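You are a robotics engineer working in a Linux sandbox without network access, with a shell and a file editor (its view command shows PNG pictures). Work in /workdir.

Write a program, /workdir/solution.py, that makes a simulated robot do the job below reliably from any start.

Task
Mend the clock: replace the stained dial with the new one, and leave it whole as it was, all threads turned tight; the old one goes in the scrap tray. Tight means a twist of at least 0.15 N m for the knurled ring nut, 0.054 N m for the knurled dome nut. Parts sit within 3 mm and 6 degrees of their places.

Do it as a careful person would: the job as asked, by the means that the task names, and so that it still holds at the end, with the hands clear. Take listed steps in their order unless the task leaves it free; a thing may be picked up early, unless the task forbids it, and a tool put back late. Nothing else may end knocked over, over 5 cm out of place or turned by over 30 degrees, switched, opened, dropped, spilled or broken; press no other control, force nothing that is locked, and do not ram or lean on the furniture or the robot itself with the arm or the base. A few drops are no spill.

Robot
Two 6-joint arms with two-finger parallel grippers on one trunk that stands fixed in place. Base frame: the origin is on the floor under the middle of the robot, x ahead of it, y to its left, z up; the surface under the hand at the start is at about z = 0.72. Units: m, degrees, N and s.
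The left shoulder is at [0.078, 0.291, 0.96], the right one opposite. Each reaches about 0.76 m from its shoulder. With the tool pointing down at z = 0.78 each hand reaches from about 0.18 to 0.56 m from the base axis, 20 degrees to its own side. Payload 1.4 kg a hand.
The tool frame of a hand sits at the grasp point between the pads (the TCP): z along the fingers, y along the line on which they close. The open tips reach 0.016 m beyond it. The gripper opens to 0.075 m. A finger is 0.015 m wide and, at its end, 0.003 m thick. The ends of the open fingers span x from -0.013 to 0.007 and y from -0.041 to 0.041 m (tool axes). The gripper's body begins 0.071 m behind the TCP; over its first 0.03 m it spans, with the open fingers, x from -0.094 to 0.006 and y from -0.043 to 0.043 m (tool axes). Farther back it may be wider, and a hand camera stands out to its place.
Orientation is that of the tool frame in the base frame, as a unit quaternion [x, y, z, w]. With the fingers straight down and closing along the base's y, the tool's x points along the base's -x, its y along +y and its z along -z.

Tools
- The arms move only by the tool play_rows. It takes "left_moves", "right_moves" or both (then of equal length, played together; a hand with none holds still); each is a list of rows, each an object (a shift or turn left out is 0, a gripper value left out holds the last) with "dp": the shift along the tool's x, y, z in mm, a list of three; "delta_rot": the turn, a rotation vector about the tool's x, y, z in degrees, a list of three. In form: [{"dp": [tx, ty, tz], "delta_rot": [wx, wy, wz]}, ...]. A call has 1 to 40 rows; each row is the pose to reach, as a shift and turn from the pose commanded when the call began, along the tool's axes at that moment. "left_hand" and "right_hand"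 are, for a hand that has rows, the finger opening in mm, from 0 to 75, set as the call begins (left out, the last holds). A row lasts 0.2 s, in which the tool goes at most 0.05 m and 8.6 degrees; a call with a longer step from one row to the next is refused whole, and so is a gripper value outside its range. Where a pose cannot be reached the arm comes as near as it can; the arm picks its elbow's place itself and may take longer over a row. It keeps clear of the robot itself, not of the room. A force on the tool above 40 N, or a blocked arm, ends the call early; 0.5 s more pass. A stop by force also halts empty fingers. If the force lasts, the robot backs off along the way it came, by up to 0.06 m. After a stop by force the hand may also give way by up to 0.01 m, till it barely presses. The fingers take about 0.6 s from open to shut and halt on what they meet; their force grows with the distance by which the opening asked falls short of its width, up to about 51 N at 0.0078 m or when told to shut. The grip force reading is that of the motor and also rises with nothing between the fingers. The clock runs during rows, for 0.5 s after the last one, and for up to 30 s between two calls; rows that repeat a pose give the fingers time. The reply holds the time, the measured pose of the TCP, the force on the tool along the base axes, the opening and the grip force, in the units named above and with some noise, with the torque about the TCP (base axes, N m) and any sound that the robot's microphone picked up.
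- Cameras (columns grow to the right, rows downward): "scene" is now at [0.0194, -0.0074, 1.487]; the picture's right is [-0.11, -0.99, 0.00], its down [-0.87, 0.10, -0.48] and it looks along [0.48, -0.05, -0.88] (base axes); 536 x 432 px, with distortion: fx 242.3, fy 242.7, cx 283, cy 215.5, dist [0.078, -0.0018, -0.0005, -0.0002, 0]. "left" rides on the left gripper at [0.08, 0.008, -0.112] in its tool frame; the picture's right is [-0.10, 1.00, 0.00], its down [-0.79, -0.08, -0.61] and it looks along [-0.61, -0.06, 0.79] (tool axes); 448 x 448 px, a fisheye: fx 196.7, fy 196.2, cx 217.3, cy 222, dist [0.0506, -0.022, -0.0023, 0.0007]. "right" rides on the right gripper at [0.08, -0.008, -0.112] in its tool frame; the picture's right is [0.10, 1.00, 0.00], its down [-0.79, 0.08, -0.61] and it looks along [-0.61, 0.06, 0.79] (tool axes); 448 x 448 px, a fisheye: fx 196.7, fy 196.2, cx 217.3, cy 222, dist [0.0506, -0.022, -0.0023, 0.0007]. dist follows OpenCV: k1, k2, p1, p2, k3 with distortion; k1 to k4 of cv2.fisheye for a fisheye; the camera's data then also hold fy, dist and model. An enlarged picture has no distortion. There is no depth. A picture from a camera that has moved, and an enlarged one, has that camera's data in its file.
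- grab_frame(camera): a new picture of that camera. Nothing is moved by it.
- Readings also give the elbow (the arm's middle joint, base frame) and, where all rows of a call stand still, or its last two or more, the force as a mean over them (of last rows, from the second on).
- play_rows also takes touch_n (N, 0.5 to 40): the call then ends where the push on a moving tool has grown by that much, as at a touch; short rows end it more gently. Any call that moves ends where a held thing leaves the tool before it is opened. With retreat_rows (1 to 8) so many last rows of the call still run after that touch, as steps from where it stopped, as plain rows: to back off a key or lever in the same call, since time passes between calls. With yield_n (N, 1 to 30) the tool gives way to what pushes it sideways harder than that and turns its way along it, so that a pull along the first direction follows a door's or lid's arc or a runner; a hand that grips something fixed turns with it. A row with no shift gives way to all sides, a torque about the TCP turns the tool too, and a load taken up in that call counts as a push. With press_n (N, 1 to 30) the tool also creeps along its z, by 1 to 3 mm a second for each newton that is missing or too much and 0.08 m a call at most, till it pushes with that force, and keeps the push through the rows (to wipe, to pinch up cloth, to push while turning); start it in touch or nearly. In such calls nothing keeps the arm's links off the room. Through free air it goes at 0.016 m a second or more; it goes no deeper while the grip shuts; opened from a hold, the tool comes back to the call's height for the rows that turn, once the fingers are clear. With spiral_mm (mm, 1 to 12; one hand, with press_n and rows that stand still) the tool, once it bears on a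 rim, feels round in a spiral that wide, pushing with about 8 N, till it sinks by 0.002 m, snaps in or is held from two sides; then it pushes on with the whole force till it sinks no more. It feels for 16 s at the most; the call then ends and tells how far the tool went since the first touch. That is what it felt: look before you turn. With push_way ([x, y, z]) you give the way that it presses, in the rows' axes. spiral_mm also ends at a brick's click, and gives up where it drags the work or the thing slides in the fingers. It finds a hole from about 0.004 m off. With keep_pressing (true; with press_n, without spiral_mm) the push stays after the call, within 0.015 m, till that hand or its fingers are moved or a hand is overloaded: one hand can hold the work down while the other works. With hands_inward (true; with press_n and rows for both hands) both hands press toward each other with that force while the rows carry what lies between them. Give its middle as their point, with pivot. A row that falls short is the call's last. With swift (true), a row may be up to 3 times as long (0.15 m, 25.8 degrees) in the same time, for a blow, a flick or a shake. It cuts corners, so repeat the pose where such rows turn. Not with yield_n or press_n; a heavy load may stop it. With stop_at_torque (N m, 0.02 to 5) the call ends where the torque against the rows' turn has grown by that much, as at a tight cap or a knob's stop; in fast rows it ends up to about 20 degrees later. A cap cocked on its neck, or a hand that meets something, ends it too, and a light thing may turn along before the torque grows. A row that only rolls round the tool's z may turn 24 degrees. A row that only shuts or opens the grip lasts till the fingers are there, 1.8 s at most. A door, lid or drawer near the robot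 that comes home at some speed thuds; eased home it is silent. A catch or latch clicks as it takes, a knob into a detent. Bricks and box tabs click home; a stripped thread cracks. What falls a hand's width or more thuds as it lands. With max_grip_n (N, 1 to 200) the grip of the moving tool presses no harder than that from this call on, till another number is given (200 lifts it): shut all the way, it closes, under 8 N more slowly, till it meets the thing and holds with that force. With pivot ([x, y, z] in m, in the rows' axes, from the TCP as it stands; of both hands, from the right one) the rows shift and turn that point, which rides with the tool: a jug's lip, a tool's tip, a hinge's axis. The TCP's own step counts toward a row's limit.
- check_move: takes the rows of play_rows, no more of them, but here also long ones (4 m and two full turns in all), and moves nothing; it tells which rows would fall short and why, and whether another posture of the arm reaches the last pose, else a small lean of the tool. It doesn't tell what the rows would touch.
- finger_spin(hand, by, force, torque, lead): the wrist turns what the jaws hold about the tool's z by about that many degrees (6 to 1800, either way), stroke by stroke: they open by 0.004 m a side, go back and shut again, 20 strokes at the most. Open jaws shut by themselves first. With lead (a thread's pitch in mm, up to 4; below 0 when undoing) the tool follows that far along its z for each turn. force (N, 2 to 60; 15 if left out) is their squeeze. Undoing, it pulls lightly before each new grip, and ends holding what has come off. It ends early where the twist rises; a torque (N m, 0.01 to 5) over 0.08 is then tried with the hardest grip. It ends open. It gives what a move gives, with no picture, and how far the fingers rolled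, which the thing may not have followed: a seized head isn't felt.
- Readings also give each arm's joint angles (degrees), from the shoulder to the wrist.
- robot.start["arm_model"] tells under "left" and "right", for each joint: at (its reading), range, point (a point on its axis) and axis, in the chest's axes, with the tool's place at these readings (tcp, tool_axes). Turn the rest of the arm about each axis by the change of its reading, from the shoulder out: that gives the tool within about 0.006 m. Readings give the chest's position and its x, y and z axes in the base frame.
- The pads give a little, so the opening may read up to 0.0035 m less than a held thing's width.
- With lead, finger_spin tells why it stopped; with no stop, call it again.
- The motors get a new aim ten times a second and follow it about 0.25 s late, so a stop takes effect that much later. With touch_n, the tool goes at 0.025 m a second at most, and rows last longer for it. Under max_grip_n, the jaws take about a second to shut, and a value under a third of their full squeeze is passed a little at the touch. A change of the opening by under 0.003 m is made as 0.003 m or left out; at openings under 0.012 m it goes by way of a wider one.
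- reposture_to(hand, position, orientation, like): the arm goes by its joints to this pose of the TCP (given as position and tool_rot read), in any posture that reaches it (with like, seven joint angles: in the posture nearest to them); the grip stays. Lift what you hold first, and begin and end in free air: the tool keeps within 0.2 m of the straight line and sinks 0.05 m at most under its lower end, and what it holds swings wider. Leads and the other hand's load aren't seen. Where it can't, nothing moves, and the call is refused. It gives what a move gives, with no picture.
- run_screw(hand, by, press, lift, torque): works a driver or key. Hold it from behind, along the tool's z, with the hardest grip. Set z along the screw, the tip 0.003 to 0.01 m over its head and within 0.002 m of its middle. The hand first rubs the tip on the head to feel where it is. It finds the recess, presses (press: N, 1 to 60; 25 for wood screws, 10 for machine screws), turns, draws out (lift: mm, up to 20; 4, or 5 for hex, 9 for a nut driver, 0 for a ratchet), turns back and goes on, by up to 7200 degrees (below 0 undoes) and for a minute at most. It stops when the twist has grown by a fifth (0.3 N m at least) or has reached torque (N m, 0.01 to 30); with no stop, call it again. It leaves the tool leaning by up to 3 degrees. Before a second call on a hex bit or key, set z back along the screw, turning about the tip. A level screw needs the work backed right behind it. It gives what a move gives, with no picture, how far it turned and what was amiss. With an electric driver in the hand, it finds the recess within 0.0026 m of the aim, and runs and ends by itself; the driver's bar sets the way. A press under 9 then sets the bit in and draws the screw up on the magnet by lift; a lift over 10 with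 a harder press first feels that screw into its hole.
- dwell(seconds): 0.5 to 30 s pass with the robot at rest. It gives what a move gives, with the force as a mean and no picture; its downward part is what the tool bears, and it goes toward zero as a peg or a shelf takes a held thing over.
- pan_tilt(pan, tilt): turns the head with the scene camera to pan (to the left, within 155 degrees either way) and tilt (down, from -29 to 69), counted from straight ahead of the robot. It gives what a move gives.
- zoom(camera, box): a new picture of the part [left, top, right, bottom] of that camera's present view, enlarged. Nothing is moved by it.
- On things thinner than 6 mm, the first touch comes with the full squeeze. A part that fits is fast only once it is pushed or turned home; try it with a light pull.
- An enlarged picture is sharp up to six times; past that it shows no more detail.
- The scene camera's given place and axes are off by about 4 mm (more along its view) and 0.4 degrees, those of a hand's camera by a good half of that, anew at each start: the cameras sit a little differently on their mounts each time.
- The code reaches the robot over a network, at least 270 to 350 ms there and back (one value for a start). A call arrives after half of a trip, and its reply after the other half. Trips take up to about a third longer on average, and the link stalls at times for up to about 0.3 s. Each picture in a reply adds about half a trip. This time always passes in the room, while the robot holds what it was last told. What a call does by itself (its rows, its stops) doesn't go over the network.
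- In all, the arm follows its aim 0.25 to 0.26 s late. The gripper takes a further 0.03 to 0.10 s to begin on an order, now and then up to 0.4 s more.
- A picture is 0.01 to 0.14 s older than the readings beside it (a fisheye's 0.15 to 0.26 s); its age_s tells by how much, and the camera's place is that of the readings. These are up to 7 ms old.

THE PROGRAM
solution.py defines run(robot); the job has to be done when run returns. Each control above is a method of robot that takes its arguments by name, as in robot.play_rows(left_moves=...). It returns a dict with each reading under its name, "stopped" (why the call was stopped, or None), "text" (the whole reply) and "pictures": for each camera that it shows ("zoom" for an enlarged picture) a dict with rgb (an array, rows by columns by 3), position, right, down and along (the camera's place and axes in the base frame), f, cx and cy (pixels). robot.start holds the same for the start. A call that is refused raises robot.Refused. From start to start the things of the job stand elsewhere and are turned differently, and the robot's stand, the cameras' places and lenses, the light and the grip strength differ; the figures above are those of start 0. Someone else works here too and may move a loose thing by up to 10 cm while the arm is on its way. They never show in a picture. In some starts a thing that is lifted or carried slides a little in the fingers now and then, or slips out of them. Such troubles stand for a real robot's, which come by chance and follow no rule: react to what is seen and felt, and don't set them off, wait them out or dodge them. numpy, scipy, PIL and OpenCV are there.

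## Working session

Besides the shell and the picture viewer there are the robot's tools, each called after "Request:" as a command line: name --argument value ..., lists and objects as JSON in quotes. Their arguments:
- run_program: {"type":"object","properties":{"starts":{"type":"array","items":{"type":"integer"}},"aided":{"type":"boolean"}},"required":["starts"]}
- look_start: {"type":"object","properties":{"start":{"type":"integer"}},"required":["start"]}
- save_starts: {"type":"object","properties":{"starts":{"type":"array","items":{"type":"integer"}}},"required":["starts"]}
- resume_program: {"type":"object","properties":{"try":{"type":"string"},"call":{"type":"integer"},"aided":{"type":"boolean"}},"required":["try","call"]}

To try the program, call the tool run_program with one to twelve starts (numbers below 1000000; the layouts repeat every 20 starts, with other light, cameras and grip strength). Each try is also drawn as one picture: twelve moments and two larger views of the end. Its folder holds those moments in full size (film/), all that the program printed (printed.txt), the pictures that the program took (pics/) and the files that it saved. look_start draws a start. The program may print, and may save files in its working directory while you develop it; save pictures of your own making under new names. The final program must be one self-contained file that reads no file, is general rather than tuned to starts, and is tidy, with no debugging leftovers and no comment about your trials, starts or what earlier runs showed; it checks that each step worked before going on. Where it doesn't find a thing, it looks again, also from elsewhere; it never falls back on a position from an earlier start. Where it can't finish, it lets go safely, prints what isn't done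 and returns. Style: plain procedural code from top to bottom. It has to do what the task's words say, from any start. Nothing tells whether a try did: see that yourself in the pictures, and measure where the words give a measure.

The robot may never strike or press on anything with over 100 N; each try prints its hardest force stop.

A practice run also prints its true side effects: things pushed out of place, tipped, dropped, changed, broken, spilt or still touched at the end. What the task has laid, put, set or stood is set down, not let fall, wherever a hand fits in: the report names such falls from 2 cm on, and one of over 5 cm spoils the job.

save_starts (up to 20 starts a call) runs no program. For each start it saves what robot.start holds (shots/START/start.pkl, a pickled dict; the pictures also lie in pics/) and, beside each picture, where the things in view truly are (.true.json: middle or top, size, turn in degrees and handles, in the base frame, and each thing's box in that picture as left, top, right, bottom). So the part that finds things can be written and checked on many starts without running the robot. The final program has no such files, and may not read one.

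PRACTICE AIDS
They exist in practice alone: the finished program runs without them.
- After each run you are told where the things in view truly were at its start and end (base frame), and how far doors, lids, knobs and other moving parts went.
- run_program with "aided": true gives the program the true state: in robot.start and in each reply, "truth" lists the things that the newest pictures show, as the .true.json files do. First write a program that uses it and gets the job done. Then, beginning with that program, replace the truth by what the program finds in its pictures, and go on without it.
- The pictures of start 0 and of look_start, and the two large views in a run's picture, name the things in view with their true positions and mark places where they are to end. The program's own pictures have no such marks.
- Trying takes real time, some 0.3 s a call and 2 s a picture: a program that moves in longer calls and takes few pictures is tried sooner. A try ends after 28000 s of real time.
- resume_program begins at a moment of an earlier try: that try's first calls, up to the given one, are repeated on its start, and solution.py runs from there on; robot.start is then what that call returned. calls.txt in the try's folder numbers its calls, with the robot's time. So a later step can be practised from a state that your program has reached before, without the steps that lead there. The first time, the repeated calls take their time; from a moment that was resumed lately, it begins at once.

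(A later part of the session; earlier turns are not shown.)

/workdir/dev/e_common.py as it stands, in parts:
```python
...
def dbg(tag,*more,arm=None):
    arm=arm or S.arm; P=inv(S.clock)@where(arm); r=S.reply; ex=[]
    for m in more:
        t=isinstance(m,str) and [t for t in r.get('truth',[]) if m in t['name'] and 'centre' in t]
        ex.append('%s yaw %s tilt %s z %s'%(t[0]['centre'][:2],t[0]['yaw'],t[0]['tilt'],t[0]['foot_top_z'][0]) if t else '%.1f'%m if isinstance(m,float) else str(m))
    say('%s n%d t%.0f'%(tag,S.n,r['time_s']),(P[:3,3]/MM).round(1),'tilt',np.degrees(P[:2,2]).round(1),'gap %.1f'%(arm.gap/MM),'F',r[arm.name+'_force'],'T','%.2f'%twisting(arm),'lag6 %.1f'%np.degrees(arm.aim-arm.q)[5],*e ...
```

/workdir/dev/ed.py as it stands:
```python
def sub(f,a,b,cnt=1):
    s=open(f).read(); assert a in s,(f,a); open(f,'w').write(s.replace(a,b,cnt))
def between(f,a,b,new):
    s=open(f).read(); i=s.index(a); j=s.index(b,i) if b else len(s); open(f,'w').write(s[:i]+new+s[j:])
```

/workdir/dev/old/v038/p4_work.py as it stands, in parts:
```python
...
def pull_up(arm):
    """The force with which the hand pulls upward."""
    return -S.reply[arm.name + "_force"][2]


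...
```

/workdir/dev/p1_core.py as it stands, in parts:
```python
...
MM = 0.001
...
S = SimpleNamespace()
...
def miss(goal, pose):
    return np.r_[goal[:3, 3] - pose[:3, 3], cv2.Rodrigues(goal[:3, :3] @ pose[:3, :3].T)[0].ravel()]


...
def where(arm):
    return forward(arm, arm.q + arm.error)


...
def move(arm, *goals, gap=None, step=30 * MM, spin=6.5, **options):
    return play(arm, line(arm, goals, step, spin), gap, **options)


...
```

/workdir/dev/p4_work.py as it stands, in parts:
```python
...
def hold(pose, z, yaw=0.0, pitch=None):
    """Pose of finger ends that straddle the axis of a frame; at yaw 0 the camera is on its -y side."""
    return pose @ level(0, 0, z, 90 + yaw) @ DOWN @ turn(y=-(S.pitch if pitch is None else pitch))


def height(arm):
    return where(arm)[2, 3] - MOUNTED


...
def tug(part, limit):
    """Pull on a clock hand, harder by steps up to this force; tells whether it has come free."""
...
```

```bash
cd /workdir; cat dev/p4_work.py
```

```text
# ---------------------------------------------------------------- reaching, carrying and letting go
# Heights are counted from the face of the dial on the clock.

DEPTH = 2 * MM                # the finger ends stay this far over a gripped part's underside
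SHAFT = 31 * MM               # height of the shaft's tip
ABOVE = 50 * MM               # a height at which the finger ends clear everything on the clock
CARRY = MOUNTED + SHAFT + 14 * MM       # base z at which a thing is carried clear of the shaft


def hold(pose, z, yaw=0.0, pitch=None):
    """Pose of finger ends that straddle the axis of a frame; at yaw 0 the camera is on its -y side."""
    return pose @ level(0, 0, z, 90 + yaw) @ DOWN @ turn(y=-(S.pitch if pitch is None else pitch))


def height(arm):
    return where(arm)[2, 3] - MOUNTED


def reaches(arm, yaw, pitch):
    """Whether a hand gets over the shaft at this yaw with room to spare."""
    out = (S.clock[:3, 3] - arm.points[0]) * (1, 1, 0)
    return posture(arm, shift(*out * 8 * MM / norm(out)) @ hold(S.clock, ABOVE + 10 * MM, yaw, pitch)) is not None


def choose_arm(arms):
    """The arm, lean of the tool and range of yaw that turn things on the shaft best."""
    arms = sorted(arms, key=lambda arm: norm(arm.points[0] - S.clock[:3, 3]))
    for least, pitch, arm in product((180, 110), range(0, 16, 2), arms):
        span = [0, 0]
        for end, step in ((0, -6), (1, 6)):
            while abs(span[end]) < 220 and reaches(arm, span[end] + step, pitch):
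                span[end] += step
        if span[1] - span[0] > least and span[0] < -12 and span[1] > 12:
            S.arm, S.pitch, S.span = arm, pitch, (span[0] + 6, span[1] - 6)
            return
    raise Trouble("neither hand reaches the clock")


def steady_pitch():
    """The least lean of the tool at which the elbow is well bent over the shaft; a stretched arm moves in jerks."""
    for pitch in range(S.pitch, 14, 2):
        q = posture(S.arm, hold(S.clock, SHAFT, 0, pitch))
        if q is not None and q[2] + S.arm.error[2] > np.radians(64):
            return pitch
    return 14


def crowding(goal):
    """How badly a hand at this pose crowds the case, the tray, the parts, what stands behind and the robot's stand."""
    points = apply(goal, BULK)
    over = points[:, 2] - TABLE
    boxes = [(S.clock @ shift(y=-6 * MM), 76 * MM, SLAB + (2 if on_case(goal[:3, 3]) else 14) * MM),
             (S.clock, 15 * MM, 75 * MM)]
    boxes += [(part.pose @ shift(y=part.blade / 2), (12 * MM, 12 * MM + part.blade / 2), part.height + 4 * MM)
              for part in S.parts if part.pose is not None and norm(part.pose[:2, 3] - goal[:2, 3]) > 5 * MM]
    boxes += [(S.tray, 85 * MM, 30 * MM)] if norm(goal[:2, 3] - S.tray[:2, 3]) > 0.08 else []
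    cost = 0.0
    for pose, half, top in boxes:
        room = (np.abs(apply(inv(pose), points)[:, :2]) - half).max(axis=1)
        cost += (np.clip(1 - room / (12 * MM), 0, 3) * (over < top)).max() * 2
    behind = apply(inv(S.clock), points)[:, 1] - 0.4 * over - 0.11
    cost += behind.max(initial=0) / 0.04 + (0.2 - points[over < 0.17, 0]).max(initial=0) / (4 * MM)
    return cost + 5 * (over[BULK[:, 2] < 0] < 12 * MM).any()


def retries(goal):
    """How often a grip at about this pose has been tried before."""
    return sum(norm(miss(goal, tried) * (40, 40, 40, 4, 4, 4)) < 1 for tried in S.tried)


def choose_spot(part, *grips):
    """A bare place near the clock for a part, within reach of the working arm and of each further (arm, grip)."""
    room, points = clearance()
    for other in S.parts:
        for y in (0, other.blade) if other is not part and other.spot is not None else ():
            taken = norm(points - apply(other.spot, (0, y, 0)), axis=2) - (0 if y else other.width / 2)
            room = np.minimum(room, np.maximum(taken - 0.004, 0))
    local = apply(inv(S.clock), points)
    cost = 0.3 * norm(local[..., :2], axis=2) + 0.15 * norm(points[..., :2] - S.arm.points[0][:2], axis=2)
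    cost += (local[..., 1] > 0.05) + 0.4 * np.maximum(0.33 - points[..., 0], 0) - np.minimum(room, 0.05)
    grips += ((S.arm, hold(np.eye(4), 0, 0, part.pitch)),)
    for index in np.argsort(cost, axis=None)[:9000:15]:
        for yaw in (0, 45, -45, 90, -90) if room.flat[index] > 0.028 else ():
            spot = level(*points.reshape(-1, 3)[index], heading(S.clock) + yaw)
            tip = norm(points - apply(spot, (0, part.blade, 0)), axis=2).argmin()
            if room.flat[tip] > 0.018 and all(
                    crowding(spot @ grip) < 0.1 and posture(arm, spot @ shift(0, y, z) @ grip) is not None
                    for arm, grip in grips for y, z in ((-0.012, 0), (0.012, 0.09))):
                part.spot = spot
                return
    raise Trouble("there is no room to lay the %s down" % part.name)


def home(arm, goal, dial=None, side=2 * MM, up=1.2 * MM):
    """Hop onto a pose from above until the finger ends are on it; with a dial, as measured on that dial."""
    for attempt in range(10):
        error = miss(goal, where(arm))
        if attempt or norm(error[:2]) > side or abs(error[2]) > up:
            move(arm, shift(z=7 * MM) @ goal, goal, step=4 * MM)
            learn_sag(arm, 0.4)
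        if dial is not None:
            look(arm, dial)
        error = miss(goal, where(arm))
        leeway, resting = 1 + 0.15 * attempt, pull_up(arm) < -3.5
        dbg('home', attempt, str((error[:3] / MM).round(1)), arm=arm)
        if norm(error[:2]) < side * leeway and -up * leeway - resting * 2 * MM < error[2] < up * leeway:
            return
    raise Trouble("the %s hand does not get to its place" % arm.name)


def rise(arm):
    """Get clear of everything: back along the fingers if they are empty and the arm allows it, else straight up."""
    pose = where(arm)
    lift = CARRY - (pose if arm.held is None else pose @ arm.held)[2, 3]
    if lift < 3 * MM:
        return
    goal = pose @ shift(z=lift / pose[2, 2])
    if arm.held is not None or posture(arm, goal) is None:
        goal = shift(z=lift) @ pose
    move(arm, goal, step=9 * MM)
    if norm(miss(goal, where(arm))[:3]) > 6 * MM:
        learn_sag(arm, 0.7)
        fingers(arm, None, 2)


def land(arm, goal):
    """Sink to a pose, and on if need be, until something bears the hand; then ease off to a light touch."""
    for depth in range(3, 110, 4):
        before = where(arm)[2, 3]
        move(arm, shift(z=-depth * MM) @ goal, step=3 * MM)
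        if where(arm)[2, 3] > before - 1.6 * MM or pull_up(arm) < -8:
            break
    dbg('land', depth, arm=arm)
    press(arm, 2)


def release(arm, room):
    fingers(arm, arm.gap + room)
    arm.held = None


def set_down(arm, place):
    """Carry the held thing to a level place and leave it there."""
    goal = place @ inv(arm.held)
    travel(arm, shift(z=CARRY - place[2, 3]) @ goal, pace=0.7, load=arm.held)
    move(arm, shift(z=16 * MM) @ goal, step=15 * MM)
    land(arm, goal)
    dbg('down', arm=arm)
    release(arm, 14 * MM)
    move(arm, shift(z=26 * MM) @ goal, step=6 * MM)


def let_go(arm):
    """Lay a carried thing down, or ease off whatever else the fingers grip, and get clear."""
    if arm.held is not None and gripping(arm):
        with suppress(Trouble):
            set_down(arm, arm.refuge)
    if gripping(arm):
        with suppress(Trouble):
            land(arm, where(arm))
    else:
        press(arm, 0)
    release(arm, 10 * MM)
    rise(arm)


# ---------------------------------------------------------------- taking the parts off

def swing(arm, heights, yaws, wait=0, end=(), **options):
    """Turn the fingers about the shaft between two yaws while their height changes, after so many rows of waiting."""
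    count = int(abs(yaws[1] - yaws[0]) / 14) + 1
    goals = [hold(S.clock, np.interp(share, np.linspace(0, 1, len(heights)), heights), np.interp(share, (0, 1), yaws))
             for share in np.arange(1, count + 1) / count]
    return play(arm, [arm.want] * wait + line(arm, goals + list(end), spin=15), swift=True, **options)


def holding(arm, part):
    return abs(arm.gap - part.width + 1.2 * MM) < 2.2 * MM


def grip_part(arm, part, newtons):
    fingers(arm, 0, 6, max_grip_n=newtons)
    if not holding(arm, part):
        raise Trouble("the %s is not between the fingers" % part.name)


def come_over(yaw=0.0, gap=None):
    """Bring the working hand over the shaft and correct its reckoning there."""
    arm = S.arm
    if S.reckoning is not None:
        arm.error, arm.offset = S.reckoning
    travel(arm, hold(S.clock, ABOVE + 10 * MM, yaw), gap)
    look(arm, S.clock, 12 * MM if S.reckoning is not None else 30 * MM)
    S.reckoning = arm.error, arm.offset


def loosen(arm, part, wide):
    """Break a nut loose with the hardest grip and a slow turn."""
    z, first = part.seat + DEPTH, S.span[0]
    for _ in range(5):
        home(arm, hold(S.clock, z, first), S.clock, side=1.2 * MM, up=1 * MM)
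        grip_part(arm, part, 200)
        move(arm, hold(S.clock, z, first + 45), spin=3)
        free = holding(arm, part) and twisting(arm) < 0.11
        dbg('loosen', part.name)
        swing(arm, (z + 6 * MM,), (first + 45, first), wait=3, gap=wide)
        if free:
            return
    raise Trouble("the %s does not loosen" % part.name)


def threaded(arm):
    """Whether a light pull fails to lift the nut in the fingers."""
    start = where(arm)
    for lift in range(8, 21, 3):
        move(arm, shift(z=lift * MM) @ start, step=4 * MM)
        gain = (where(arm)[2, 3] - start[2, 3]) / MM
        dbg('tug', lift, gain, S.what)
        if gain > 4 and pull_up(arm) < 8:
            return False
        if pull_up(arm) > 4.5 + gain:
            break
    return True


def unscrew(part):
    """Undo a nut stroke by stroke until it comes up with the fingers."""
    arm, (first, last) = S.arm, S.span
    wide, z = part.width + 8 * MM, part.seat + DEPTH
    come_over(first)
    move(arm, hold(S.clock, ABOVE - 5 * MM, first), gap=wide)
    look(arm, S.clock)
    loosen(arm, part, wide)
    for stroke in range(30):
        home(arm, hold(S.clock, z, first), S.clock if stroke % 3 == 0 else None, up=1.5 * MM)
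        swing(arm, (z, z + 5 * MM), (first, last), wait=5, gap=0, max_grip_n=30)
        dbg('turned', stroke, part.name)
        if not holding(arm, part):
            raise Trouble("the %s is not between the fingers" % part.name)
        if not threaded(arm):
            return
        z = min(z + part.lead * (last - first) / 360, part.seat + DEPTH + 6 * part.lead)
        swing(arm, (z + 6 * MM,), (last, first), wait=3, end=[hold(S.clock, z + up * MM, first) for up in (3, 0)], gap=wide)
        learn_sag(arm, 0.4)
    raise Trouble("the %s does not come off" % part.name)


def tug(part, limit):
    """Pull on a clock hand, harder by steps up to this force; tells whether it has come free."""
    arm, z = S.arm, part.seat + DEPTH
    come_over(gap=part.width + 10 * MM)
    move(arm, hold(S.clock, ABOVE - 10 * MM))
    look(arm, S.clock)
    home(arm, hold(S.clock, z), S.clock)
    grip_part(arm, part, 200)
    before = height(arm)
    for lift in range(8, 80, 4):
        move(arm, hold(S.clock, z + lift * MM), step=3 * MM)
        dbg('pull', lift, before / MM, 'case')
        if height(arm) > before + 5 * MM and pull_up(arm) < 8:
            return True
        if height(arm) > before + 5 * MM or pull_up(arm) > limit:
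            break
    move(arm, hold(S.clock, z), step=4 * MM)
    release(arm, 10 * MM)
    rise(arm)
    return False


def hold_down(arm):
    """Press the shut fingers on the dial beside the shaft, leaning away from it."""
    side = 0 if arm.name == "left" else 180
    goal = hold(S.clock @ turn(z=side) @ shift(-31 * MM) @ turn(y=-45), 0, side, 0)
    make_way(arm)
    travel(arm, shift(z=70 * MM) @ goal, gap=0)
    look(arm, S.clock, 30 * MM)
    move(arm, shift(z=25 * MM) @ goal)
    look(arm, S.clock)
    home(arm, shift(z=8 * MM) @ goal, S.clock, up=3 * MM)
    land(arm, goal)
    press(arm, 22)
    dbg('holder', 'case', arm=arm)


def pull(part):
    """Pull a clock hand off; if it sits tighter than the clock is heavy, the other hand holds the clock down."""
    if tug(part, 9.5):
        return
    helper = next(arm for arm in S.arms.values() if arm is not S.arm)
    hold_down(helper)
    free = tug(part, 32)
    dbg('holder', 'case', arm=helper)
    move(helper, where(helper), step=3 * MM)
    rise(helper)
    rest(helper)
    if not free:
        raise Trouble("the %s does not come off" % part.name)


def spot_part(arm, part, span, swing):
    """Measure where a part lies, near where it is thought to."""
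    guess, part.pose = part.pose, None
    seen = see_part(arm, part, guess, span, swing)
    part.missed = part.missed + [guess[:3, 3]] if seen is None else []
    if seen is None:
        raise Trouble("the %s is not where it was" % part.name)
    found = where(arm) @ seen
    part.pose = level(*found[:2, 3], guess[2, 3], heading(found))


def park(arm, part):
    set_down(arm, part.spot)
    part.pose = part.spot
    spot_part(arm, part, 15 * MM, 21)
    dbg('parked', part.name, arm=arm)
    rise(arm)


def seek(part):
    """Look for a lost part with the head, then with the hands' cameras around its place; None if none sees it lying."""
    stand_back()
    turn_head(*S.gaze)
    found = find_part(part)
    for x, y in product((-65 * MM, 65 * MM), repeat=2):
        tile = level(*(part.spot[:3, 3] + (x, y, 0)), -90)
        goal = hold(tile @ shift(y=60 * MM), 0.11, 0, 0)
        arms = [arm for arm in (S.arm, *S.arms.values()) if posture(arm, goal) is not None]
        if found is None and arms and crowding(goal) < 1:
            make_way(arms[0])
            travel(arms[0], goal, gap=75 * MM)
            pose = inv(where(arms[0]) @ arms[0].eye) @ tile
            found = scour(part, tile, 70 * MM, 0.76, zoom(arms[0].name, apply(pose, ring(0.09 + part.blade))), pose)[1]
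    return found


def take_off(part):
    """Get a part onto the table: from the shaft, or from wherever it has fallen."""
    if part.handled:
        part.pose = seek(part)
    part.handled, S.pitch = True, part.pitch
    if part.pose is None:
        make_way(S.arm)
        (unscrew if part.lead else pull)(part)
        S.arm.held, S.arm.refuge = inv(hold(np.eye(4), DEPTH)), part.spot
        park(S.arm, part)
    elif on_case(part.pose[:3, 3]):
        shift_part(part)
```

```bash
cd /workdir; grep -n "^==\|^##\|^dial\|^tight \|^loosen\|^pushed\|^started\|^veins\|^ticks" runs/043_start120/dbg.txt | cut -c1-190
```

```text
1:== checkpoint 0 call 0
2:## find the things
10:== checkpoint 1 call 14
11:## take the dome nut off
28:loosen n34 t51 [-1.7 -0.6 25.6] tilt [ 1.7 11.7] gap 12.7 F [2.7, -1.7, -3.2] T 0.00 lag6 0.3 [0.481, 0.028] yaw -91.0 tilt 0 z 0.778
142:== checkpoint 2 call 165
143:## take the minute hand off
154:== checkpoint 3 call 183
155:## take the hour hand off
202:== checkpoint 4 call 250
203:## take the ring nut off
210:loosen n260 t475 [-2.   1.2  1.5] tilt [ 1.8 12.1] gap 22.6 F [4.7, -2.4, 0.7] T 0.01 lag6 0.4 [0.472, 0.033] yaw -91.0 tilt 0 z 0.753
309:== checkpoint 5 call 370
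310:## scrap the stained dial
319:dial gripped n384 t727 [55.7 -0.2  1.9] tilt [ 0.5 -0.3] gap 3.1 F [0.9, 1.8, 5.7] T 0.08 lag6 -0.4 [0.472, 0.034] yaw -135.0 tilt 0 z 0.75 [0.619, 0.126] yaw -58.0 tilt 0 z 0.72
320:dial up n386 t731 [55.8 -0.1 42. ] tilt [ 0.6 -0.1] gap 3.1 F [-0.7, -1.0, -1.6] T 0.02 lag6 0.4 [0.471, 0.033] yaw -135.0 tilt 0 z 0.788 [0.619, 0.126] yaw -58.0 tilt 0 z 0.72 [0.467, 0
324:dial laid n395 t748 [251.5  34.    1.8] tilt [-0.2 -0.2] gap 16.9 F [0.1, 0.4, -1.0] T 0.00 lag6 -0.5 [0.351, -0.204] yaw 134.0 tilt 0 z 0.724
329:== checkpoint 6 call 401
330:## fit the new dial
340:dial gripped n414 t777 [-179.7  -12.6  -28. ] tilt [-22.5   5.4] gap 3.1 F [1.9, 0.1, 4.7] T 0.02 lag6 0.3 [0.351, -0.204] yaw 134.0 tilt 0 z 0.724 [0.62, 0.124] yaw -58.0 tilt 0 z 0.72
341:dial up n416 t782 [-179.6  -16.2   42.5] tilt [-22.4   4.6] gap 3.1 F [-1.0, -1.0, -1.3] T 0.07 lag6 0.0 [0.351, -0.204] yaw 134.0 tilt 0 z 0.724 [0.618, 0.125] yaw -58.0 tilt 1 z 0.786 
372:== checkpoint 7 call 450
373:## look it over
376:== checkpoint 8 call 455
377:## put the ring nut back
404:started n492 t905 [-0.2 -0.2  6.8] tilt [9.7 6.8] gap 22.1 F [-5.1, 3.4, -0.1] T 0.10 lag6 -0.6 [0.471, 0.034] yaw -144.0 tilt 0 z 0.759
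564:tight n676 t1293 [2.4 1.5 1.3] tilt [ 3.9 11.6] gap 22.1 F [-4.6, 1.8, -0.2] T 0.36 lag6 -3.6 0.048 [0.471, 0.035] yaw -15.0 tilt 0 z 0.753
565:== checkpoint 9 call 678
566:## put the hour hand back
603:pushed n727 t1379 [ 0.1  0.  38. ] tilt [-0.5 13.7] gap 24.7 F [-0.5, -0.6, -1.5] T 0.04 lag6 -0.9 [0.479, 0.027] yaw -134.0 tilt 0 z 0.761
605:== checkpoint 10 call 728
606:## put the minute hand back
631:pushed n762 t1434 [ 0.3  0.3 38.4] tilt [ 0.5 13.8] gap 21.8 F [-1.3, 1.1, -0.9] T 0.01 lag6 0.2 [0.484, 0.021] yaw -134.0 tilt 0 z 0.77
633:== checkpoint 11 call 763
634:## put the dome nut back
664:started n802 t1496 [ 0.2 -0.7 30.7] tilt [9.8 6.8] gap 12.5 F [-5.9, 4.1, 0.9] T 0.01 lag6 -0.4 [0.471, 0.035] yaw -144.0 tilt 0 z 0.782
735:tight n892 t1769 [ 1.4  2.4 25.8] tilt [-1.4 12.3] gap 12.7 F [-0.8, 0.6, -2.0] T 0.18 lag6 -2.1 0.019 [0.47, 0.036] yaw -14.0 tilt 0 z 0.778
736:== checkpoint 12 call 894
737:## clear the hands
```

```bash
cd /workdir; sed -n 143,201p runs/043_start120/dbg.txt | cut -c1-200
```

```text
## take the minute hand off
   look n167 [-1.43  2.86 -3.04] [-0.2  -0.31  0.11]
   look n169 [-1.41 -0.08 -0.09] [-0.    0.02  0.14]
   look n171 [-0.99  0.12 -0.47] [-0.04 -0.01  0.1 ]
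home n171 t314 [ 0.8 -0.2 19.1] tilt [-0.3 13.7] gap 22.9 F [0.0, 0.0, 0.7] T 0.02 lag6 -0.0 0 [ 0.7  0.4 -0.1]
   [173 play_rows] ['heard: pop']
pull n173 t318 [-0.5  0.1 24.6] tilt [-0.2 14. ] gap 11.7 F [-1.4, 0.8, -1.3] T 0.05 lag6 0.0 8 18.6 [0.476, 0.032] yaw -135.0 tilt 0 z 0.72
land n178 t328 [  78.  -134.5  -33.6] tilt [10.   9.4] gap 11.7 F [-0.9, 0.4, 3.9] T 0.00 lag6 -0.4 7
down n179 t330 [  78.7 -134.6  -33.5] tilt [10.   9.5] gap 11.7 F [0.9, 0.2, 0.9] T 0.02 lag6 -0.2
   see minute hand n182 0.89 [ 1.19 -2.75] -0.5
parked n182 t334 [  78.2 -130.3   -5.2] tilt [10.3 10.1] gap 25.7 F [-1.6, 0.6, -0.7] T 0.03 lag6 -0.4 [0.329, 0.049] yaw 180.0 tilt 0 z 0.72
== checkpoint 3 call 183
## take the hour hand off
   look n185 [-2.9  -0.61  0.11] [-0.    0.19  0.27]
   look n187 [-0.85  0.62 -0.56] [-0.04 -0.    0.1 ]
   look n189 [-0.14  0.05 -0.01] [-0.05  0.01 -0.06]
home n189 t344 [ 2.5 -0.6 10.7] tilt [ 0.4 14. ] gap 25.7 F [0.2, -0.4, 1.6] T 0.01 lag6 0.2 0 [ 2.2  1.4 -0.7]
   look n191 [0.37 0.63 0.2 ] [ 0.1  -0.    0.02]
home n191 t347 [ 2.  -1.9  9.7] tilt [ 0.2 13.6] gap 25.7 F [-2.5, 1.4, 0.7] T 0.01 lag6 -0.0 1 [2.8 0.1 0.3]
   look n193 [-0.13  0.17  1.79] [ 0.1   0.03 -0.  ]
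home n193 t349 [ 0.8 -0.5  6.6] tilt [ 0.1 13.7] gap 25.7 F [-5.5, 4.4, 0.7] T 0.03 lag6 0.2 2 [1.  0.2 3.4]
   look n195 [ 0.1  -0.62 -1.92] [-0.17 -0.15 -0.01]
home n195 t352 [0.  0.  9.1] tilt [-0.1 14. ] gap 25.7 F [0.7, -1.5, 0.7] T 0.02 lag6 0.2 3 [0.  0.  0.9]
pull n197 t356 [0.2 0.3 9.8] tilt [-0.1 14. ] gap 14.8 F [-0.8, 0.1, -6.2] T 0.01 lag6 0.0 8 9.1 [0.476, 0.032] yaw -135.0 tilt 0 z 0.72
pull n198 t357 [ 0.4  0.2 10. ] tilt [-0.1 14. ] gap 14.8 F [-3.2, 0.7, -8.7] T 0.01 lag6 0.0 12 9.1 [0.476, 0.032] yaw -135.0 tilt 0 z 0.72
pull n199 t358 [ 0.7 -1.9 10.2] tilt [ 0.  13.5] gap 14.8 F [-3.9, 1.6, -9.1] T 0.00 lag6 0.1 16 9.1 [0.474, 0.034] yaw -135.0 tilt 0 z 0.72
pull n200 t360 [ 1.1 -4.5 10.2] tilt [ 0.1 12.9] gap 14.8 F [-6.5, 2.8, -9.5] T 0.02 lag6 0.1 20 9.1 [0.472, 0.035] yaw -135.0 tilt 0 z 0.72
pull n201 t361 [ 2.1 -9.  10.5] tilt [ 0.3 12. ] gap 14.8 F [-4.2, 1.7, -10.1] T 0.01 lag6 0.1 24 9.1 [0.468, 0.038] yaw -135.0 tilt 0 z 0.72
   look n207 [ -5.44 -13.99  -6.46] [-0.4  -1.07 -1.76]
   look n209 [ 0.02  0.08 -0.35] [ 0.02 -0.06 -0.05]
   look n211 [ 0.52 -0.16 -0.22] [ 0.   -0.09  0.01]
home n211 t380 [32.3 -1.9  6.1] tilt [-40.1  -0.2] gap 0.0 F [-2.2, -1.5, 1.1] T 0.04 lag6 0.3 0 [ 2.2 -0.4  1.9]
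   look n213 [-0.37  0.33  0.68] [-0.01  0.07 -0.05]
home n213 t383 [31.6 -1.7  7.5] tilt [-40.6  -0.1] gap 0.0 F [-0.1, -0.1, 1.2] T 0.02 lag6 0.1 1 [ 1.6 -0.8  0.5]
land n215 t386 [21.8  1.2  4.4] tilt [-42.    0.2] gap 0.0 F [-1.8, -1.5, 2.0] T 0.01 lag6 0.1 7
holder n217 t390 [30.  -1.4 -9.2] tilt [-40.4   0.1] gap 0.0 F [-1.0, -1.6, 23.0] T 0.00 lag6 -4.1 [0.468, 0.038] yaw -135.0 tilt 0 z 0.72
   look n219 [ 5.   -9.19  0.74] [ 0.13 -0.13 -0.61]
   look n221 [-2.13  2.31 -2.04] [-0.17 -0.13  0.08]
   look n223 [-1.81 -0.07 -0.35] [-0.05  0.07  0.25]
home n223 t400 [ 1.3 -0.3 11.2] tilt [ 0.1 13.9] gap 25.2 F [0.5, 0.6, 1.7] T 0.01 lag6 -0.2 0 [ 1.1  0.7 -1.2]
   look n225 [-0.55 -0.47  0.08] [-0.01  0.01  0.1 ]
home n225 t402 [-0.3  1.3 13.1] tilt [ 0. 14.] gap 25.2 F [-0.1, -0.4, 0.7] T 0.01 lag6 0.0 1 [-1.1  0.7 -3.1]
   look n227 [ 0.25  0.31 -0.19] [-0.   -0.06  0.  ]
home n227 t405 [-0.6 -0.9 10.4] tilt [ 0.  13.8] gap 25.2 F [-1.7, 0.9, 1.2] T 0.02 lag6 0.1 2 [ 0.2 -1.  -0.4]
pull n229 t409 [-0.1 -0.3 11.3] tilt [ 0.  13.8] gap 14.8 F [0.3, -0.5, -8.0] T 0.06 lag6 0.2 8 10.4 [0.468, 0.038] yaw -135.0 tilt 0 z 0.72
pull n230 t410 [ 0.  -0.4 11.2] tilt [ 0.1 13.8] gap 14.8 F [-3.4, 0.7, -7.6] T 0.06 lag6 0.2 12 10.4 [0.468, 0.038] yaw -135.0 tilt 0 z 0.72
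pull n231 t411 [-0.  -0.6 11.4] tilt [ 0.  13.7] gap 14.8 F [-2.8, 1.9, -8.2] T 0.05 lag6 0.2 16 10.4 [0.468, 0.038] yaw -135.0 tilt 0 z 0.72
pull n232 t413 [-0.3 -1.  11.6] tilt [ 0.1 13.5] gap 14.8 F [-3.4, 1.7, -9.1] T 0.03 lag6 0.2 20 10.4 [0.468, 0.038] yaw -135.0 tilt 0 z 0.72
pull n233 t414 [ 0.1 -1.5 11.5] tilt [ 0.1 13.3] gap 14.8 F [-4.2, 2.0, -10.6] T 0.02 lag6 0.2 24 10.4 [0.468, 0.038] yaw -135.0 tilt 0 z 0.72
pull n234 t415 [ 0.5 -1.8 11.8] tilt [ 0.2 13.1] gap 14.8 F [-2.6, 1.4, -11.4] T 0.01 lag6 0.2 28 10.4 [0.468, 0.038] yaw -135.0 tilt 0 z 0.72
pull n235 t417 [ 0.6 -2.  12. ] tilt [ 0.2 13.1] gap 14.8 F [-2.0, 0.6, -13.5] T 0.03 lag6 0.2 32 10.4 [0.468, 0.038] yaw -135.0 tilt 0 z 0.72
pull n236 t418 [ 0.5 -2.2 12.2] tilt [ 0.2 13. ] gap 14.8 F [-3.9, 2.1, -14.8] T 0.03 lag6 0.2 36 10.4 [0.468, 0.038] yaw -135.0 tilt 0 z 0.72
   [237 play_rows] ['heard: pop']
pull n237 t419 [-1.   4.7 57.7] tilt [-0.3 15.2] gap 14.8 F [-1.1, 0.9, -1.0] T 0.04 lag6 0.1 40 10.4 [0.468, 0.038] yaw -135.0 tilt 0 z 0.72
holder n237 t419 [30.2 -1.  -9.5] tilt [-40.4   0.1] gap 0.0 F [-0.4, -0.2, 22.0] T 0.01 lag6 -4.2 [0.468, 0.038] yaw -135.0 tilt 0 z 0.72
land n245 t448 [ -47.8 -138.   -33.2] tilt [-0.1 13.6] gap 14.8 F [-1.0, 0.7, 6.0] T 0.01 lag6 -0.4 7
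down n246 t450 [ -48.1 -138.2  -32.9] tilt [-0.3 13.9] gap 14.8 F [1.9, 0.0, 0.7] T 0.02 lag6 -0.2
   see hour hand n249 0.85 [-0.11 -2.71] 0.5
parked n249 t454 [ -48.1 -136.2   -5.3] tilt [-0.2 14. ] gap 28.9 F [0.3, 0.1, -2.2] T 0.03 lag6 -0.3 [0.417, 0.156] yaw -134.0 tilt 0 z 0.72
```

```bash
cd /workdir/dev; mkdir -p old/v043; cp p*.py old/v043/; python3 - <<'E'
from ed import *
sub('p4_work.py','''def tug(part, limit):
    """Pull on a clock hand, harder by steps up to this force; tells whether it has come free."""''','''def tug(part, limit, leeway):
    """Pull on a clock hand, harder by steps, up to this force or this far a slide; tells whether it has come free."""''')
sub('p4_work.py','''    before = height(arm)
    for lift in range(8, 80, 4):
        move(arm, hold(S.clock, z + lift * MM), step=3 * MM)
        dbg('pull', lift, before / MM, 'case')
        if height(arm) > before + 5 * MM and pull_up(arm) < 8:
            return True
        if height(arm) > before + 5 * MM or pull_up(arm) > limit:
            break
''','''    start = where(arm)
    for lift in range(8, 80, 4):
        move(arm, hold(S.clock, z + lift * MM), step=3 * MM)
        gone = miss(where(arm), start)
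        dbg('pull', lift, gone[2] / MM, 'case')
        if gone[2] > 5 * MM and pull_up(arm) < 8:
            return True
        if gone[2] > 5 * MM or pull_up(arm) > limit or norm(gone[:2]) > leeway:
            break
''')
sub('p4_work.py','tug(part, 9.5)','tug(part, 9.5, 4 * MM)')
sub('p4_work.py','tug(part, 32)','tug(part, 32, 15 * MM)')
E
cat p5_dial.py p7_main.py
```

```text
# ---------------------------------------------------------------- swapping the dials

WALL = 53 * MM                # from a dial's middle to the middle of its rim
RIM_GRIPS = [hold(turn(z=wall) @ shift(WALL), 5.5 * MM * abs(np.sin(np.radians(pitch))), yaw, pitch)
             for wall in (0, 90, 180, 270) for yaw in (0, 180) for pitch in (0, 12, -12, 24, -24, 36)]


def lifted(dial):
    return raised(dial, CARRY + max(dial[2, 3] - MOUNTED, 0))


def grip_costs(arm, dial):
    """For each way to take a dial by its rim, how awkward it is at this place; infinite if out of reach."""
    costs = []
    for grip in RIM_GRIPS:
        ends = [posture(arm, pose @ grip) for pose in (lifted(dial), dial)]
        if any(q is None for q in ends):
            costs.append(np.inf)
        else:
            stretch = np.interp(np.degrees(ends[0][2]), (20, 40, 50), (4, 0.3, 0))
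            stretch += max(0, 14 - min(slack(arm, q) for q in ends)) / 10
            costs.append(crowding(dial @ grip) + 0.5 * retries(dial @ grip) + stretch + tilt_of(grip) / 40)
    return np.array(costs)


def best_carry(source, goals):
    """The cheapest (cost, arm, grip, goal) that takes a dial from the source to one of the goals."""
    best = (np.inf, None, None, None)
    for arm in S.arms.values():
        first = grip_costs(arm, source)
        for goal in goals if np.isfinite(first).any() else ():
            costs = first + grip_costs(arm, goal)
            if costs.min() < best[0]:
                best = (costs.min(), arm, RIM_GRIPS[costs.argmin()], goal)
    return best


def choose_stopover(dial, goals):
    """The cost and pose of a bare place at which to lay a dial down, so that another grip brings it to a goal."""
    room, points = clearance(dial)
    worth = np.minimum(room, 0.09) - 0.1 * norm(points[..., :2] - (0.38, 0.15), axis=2)
    worth[apply(inv(S.clock), points)[..., 1] > 0.08] = -1
    best = (np.inf, None)
    for _ in range(5):
        index = np.unravel_index(worth.argmax(), worth.shape)
        for yaw in range(0, 360, 45) if room[index] > 0.07 else ():
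            stop = level(*points[index][:2], TABLE + PLATE, heading(S.clock) + yaw)
            edge = apply(inv(stop), points)[..., :2]
            if room[np.abs(edge).max(axis=2) < 0.056].min() > 0.012:
                cost = best_carry(stop, goals)[0]
                cost += best_carry(dial, [stop])[0] if cost < best[0] else 0
                best = (cost, stop) if cost < best[0] else best
        worth[norm(points - points[index], axis=2) < 0.06] = -1
    return best


def plan_carry(dial, goals):
    """The arm, grip and place of a dial's next carry, and whether that place is a goal and no mere stopover."""
    cost, arm, grip, goal = best_carry(dial, goals)
    if cost > 2:
        detour, stop = choose_stopover(dial, goals)
        say('stopover', cost, detour)
        if detour < cost:
            return (*best_carry(dial, [stop])[1:], False)
    if arm is None:
        raise Trouble("no grip reaches the dial")
    say('carry', cost, arm.name, grip[:3, 3], grip[:3, 2])
    return arm, grip, goal, True


def check_dial(arm):
    """Measure how the dial now sits in the fingers."""
    seen = see_dial(arm, where(arm) @ arm.held) if gripping(arm) else None
    if seen is None:
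        raise Trouble("the dial is not in the fingers")
    say('   held n%d' % S.n, (miss(inv(arm.held) @ seen, np.eye(4)) * [1e3, 1e3, 1e3, 57.3, 57.3, 57.3]).round(1))
    arm.held = seen


def take_dial(arm, dial, grip, refuge):
    """Lift a dial by its rim."""
    S.tried.append(dial @ grip)
    make_way(arm)
    travel(arm, lifted(dial) @ grip, gap=22 * MM)
    look(arm, dial, 30 * MM)
    move(arm, dial @ shift(z=18 * MM) @ grip, step=15 * MM)
    look(arm, dial)
    home(arm, shift(z=(2 if tilt_of(dial) else 6) * MM) @ dial @ grip, dial, side=2.5 * MM, up=2 * MM)
    if not tilt_of(dial):
        land(arm, shift(z=3 * MM) @ dial @ grip)
    fingers(arm, 0, 6, max_grip_n=45)
    dbg('dial gripped', 'stained dial', 'new dial', arm=arm)
    if not gripping(arm):
        raise Trouble("the dial's rim is not between the fingers")
    arm.held, arm.refuge, S.faced = inv(grip), refuge, False
    move(arm, shift(z=14 * MM) @ dial @ grip, step=3 * MM)
    move(arm, lifted(dial) @ grip, level(*lifted(dial)[:3, 3], heading(dial)) @ grip, step=8 * MM)
    dbg('dial up', 'stained dial', 'new dial', 'case', arm=arm)
    check_dial(arm)


def scrap_dial():
    """Lift the stained dial off and lay it in the tray."""
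    for _ in range(4):
        stand_back()
        S.tray = search("scrap tray", find_tray)
        if S.faced:
            find_clock()
        old = S.clock if S.faced else search("stained dial", lambda: find_dial("stained"))
        if np.abs(apply(inv(S.tray), old[:3, 3])[:2]).max() < 32 * MM and not tilt_of(old):
            return learn_veins()
        arm, grip, goal, _ = plan_carry(old, [S.tray @ level(0, 0, PLATE, yaw) for yaw in (0, 90, 180, 270)])
        goal = goal @ shift(*(-0.1 * grip[:2, 3]))
        take_dial(arm, old, grip, goal)
        set_down(arm, goal)
        dbg('dial laid', 'stained dial', arm=arm)
        rise(arm)
    raise Trouble("the stained dial does not get into the tray")


def lower(arm, place, within, newtons, wiggle=0.0):
    """Sink the held thing until it is this near to a place; where it catches, rub it across the shaft with this push."""
    def offset():
        return apply(inv(place) @ where(arm), arm.held[:3, 3])

    def pose(depth, aside=(0, 0), yaw=0.0):
        return place @ level(*aside, max(lowest, 0) - depth - deeper, yaw) @ inv(arm.held)

    lowest, rubs, deeper = offset()[2], 0, 0.0
    while rubs < (3 if offset()[2] < within else 10 if offset()[2] < within + 2 * MM else 24):
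        before = offset()
        if not rubs:
            move(arm, pose(7 * MM), step=2.5 * MM)
            way, reach = np.degrees(np.arctan2(-offset()[1], -offset()[0])), 4 * MM
        else:
            aside, yaw = apply(turn(z=way), (reach, 0, 0))[:2], wiggle * (-1) ** rubs
            move(arm, pose(4 * MM), pose(4 * MM, aside, yaw), pose(6 * MM, aside, yaw), step=2 * MM)
            way, reach = way + 206, np.clip(reach + (7 * MM - norm((offset() - before)[:2])) / 3, 3 * MM, 12 * MM)
        dbg('lower', rubs, '%.0f %.0f' % (reach / MM, deeper / MM), str(offset().round(4) / MM), S.what, arm=arm)
        lacking = newtons + pull_up(arm)
        if offset()[2] < lowest - 2.5 * MM:
            lowest, rubs = offset()[2], 0
        else:
            rubs += rubs > 0 or lacking < 2.5 or deeper > 5 * MM
            deeper = np.clip(deeper + 0.7 * lacking * MM, 0, 9 * MM)
    move(arm, pose(5 * MM), step=2 * MM)
    dbg('lowered', str(offset().round(4) / MM), S.what, arm=arm)
    if offset()[2] > within + 2.5 * MM or norm(offset()[:2]) > 6 * MM:
        raise Trouble("the hole does not find the shaft")


def insert_dial(arm):
    """Bring the held dial over the shaft and down onto the case, with the pin in its hole."""
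    over = raised(S.clock, CARRY)
    travel(arm, over @ inv(arm.held), pace=0.7, load=arm.held)
    check_dial(arm)
    aside = -(inv(arm.held) @ arm.eye)[:3, 3] * (0.15, 0.15, 0)
    for steps in range(1, 5):
        if look_past_dial(arm, 30 * MM):
            break
        move(arm, over @ shift(*aside * steps) @ shift(z=6 * MM * steps) @ inv(arm.held))
    else:
        raise Trouble("the case is out of sight")
    for _ in range(4):
        home(arm, over @ shift(z=-3 * MM) @ inv(arm.held), side=1.5 * MM, up=2 * MM)
        check_dial(arm)
        look_past_dial(arm, 10 * MM)
        dbg('hover', 'new dial', 'case', arm=arm)
        if norm(miss(over, where(arm) @ arm.held)[:2]) < 2 * MM:
            break
    lower(arm, S.clock, 2 * MM, 2.5, wiggle=3)
    press(arm, 1)
    release(arm, 14 * MM)
    rise(arm)


def dial_seated():
    """Whether the working hand sees a dial that lies on the case as flat and as low as the old one did."""
    arm = S.arm
    make_way(arm)
    arm.error, arm.offset = S.reckoning
    travel(arm, hold(S.clock, ABOVE + 10 * MM))
    seen = see_dial(arm, S.clock, 12 * MM)
    if seen is None:
        return False
    off = miss(where(arm) @ seen, S.clock)
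    dbg('seated?', 'new dial', str((off * [1e3, 1e3, 1e3, 57.3, 57.3, 57.3]).round(1)))
    return off[2] < 4 * MM and np.degrees(norm(off[3:5])) < 1.4


def fit_dial():
    """Put the new dial on the case, by way of a stopover if no one grip will do."""
    for _ in range(4):
        stand_back()
        find_case()
        dial = search("new dial", lambda: find_dial("new"))
        S.dial = S.dial if on_case(dial[:3, 3]) or tilt_of(dial) else dial
        arm, grip, goal, direct = plan_carry(dial, [S.clock])
        take_dial(arm, dial, grip, S.dial if direct else goal)
        if direct:
            insert_dial(arm)
            S.faced = dial_seated()
        else:
            set_down(arm, goal)
            rise(arm)
        if S.faced:
            S.dial = S.clock
            return
    raise Trouble("the new dial does not lie flat on the case")


# ---------------------------------------------------------------- the job

def share_work():
    """Choose the working hand and places for the parts, and measure that hand's camera over the bare table."""
    choose_arm(S.arms.values())
    travel(S.arm, hold(S.clock, ABOVE + 10 * MM))
    look(S.arm, S.clock, 30 * MM)
    choose_arm([S.arm])
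    S.reckoning, S.planned = None, S.clock
    for part in S.parts:
        part.pitch = steady_pitch() if part.blade else S.pitch
        if part.pose is None:
            choose_spot(part)
    for part in S.parts:
        travel(S.arm, hold(part.spot, 0.09, 0, part.pitch), gap=75 * MM)
        if calibrate_eye(S.arm):
            return
    raise Trouble("the hand's camera does not make out its fingers")


def survey():
    stand_back()
    find_clock()
    S.portrait = picture_clock()
    S.dial = search("new dial", lambda: find_dial("new"))
    S.tray = search("scrap tray", find_tray)
    share_work()
    S.faced = True


def regain_clock():
    """Measure the clock's place anew, and share the work out again if it has been moved."""
    stand_back()
    find_clock()
    if norm(S.clock[:2, 3] - S.planned[:2, 3]) > 20 * MM:
        share_work()


def look_over():
    """Picture the clock with its new dial, so that a part that falls on it later will stand out."""
    regain_clock()
    S.portrait = picture_clock()


def persist(step, *things):
    """Run a step; after a mishap free the hands, look at the clock anew and take the step up again."""
    for attempt in range(7):
        try:
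            if attempt and S.faced:
                regain_clock()
            return step(*things)
        except Trouble as trouble:
            print("Mishap: %s." % trouble)
            say('MISHAP', S.n, trouble)
            for arm in sorted(S.arms.values(), key=gripping, reverse=True):
                with suppress(Trouble):
                    let_go(arm)
    raise Trouble("too many mishaps")


def begin(robot):
    vars(S).update(robot=robot, reply=robot.start, lenses=robot.start["pictures"], heard="", overview=None,
                   arms={hand: make_arm(robot.start, hand) for hand in ("left", "right")},
                   parts=make_parts(), faced=False, reckoning=None, nearer=0.0, tried=[])


def list_steps():
    steps = [("find the things", survey)]
    steps += [("take the %s off" % part.name, take_off, part) for part in S.parts]
    steps += [("scrap the stained dial", scrap_dial), ("fit the new dial", fit_dial), ("look it over", look_over)]
    steps += [("put the %s back" % part.name, put_back, part) for part in S.parts[::-1]]
    return steps + [("clear the hands", stand_back)]


def run(robot):
    begin(robot)
    steps = list_steps()
    for number, (what, *step) in enumerate(steps):
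        try:
            persist(*step)
        except (Trouble, robot.Refused) as trouble:
            print("Stopped: %s.\nNot done: %s." % (trouble, "; ".join(left[0] for left in steps[number:])))
            with suppress(Trouble, robot.Refused):
                stand_back()
            return
        print("Done: %s." % what)
```

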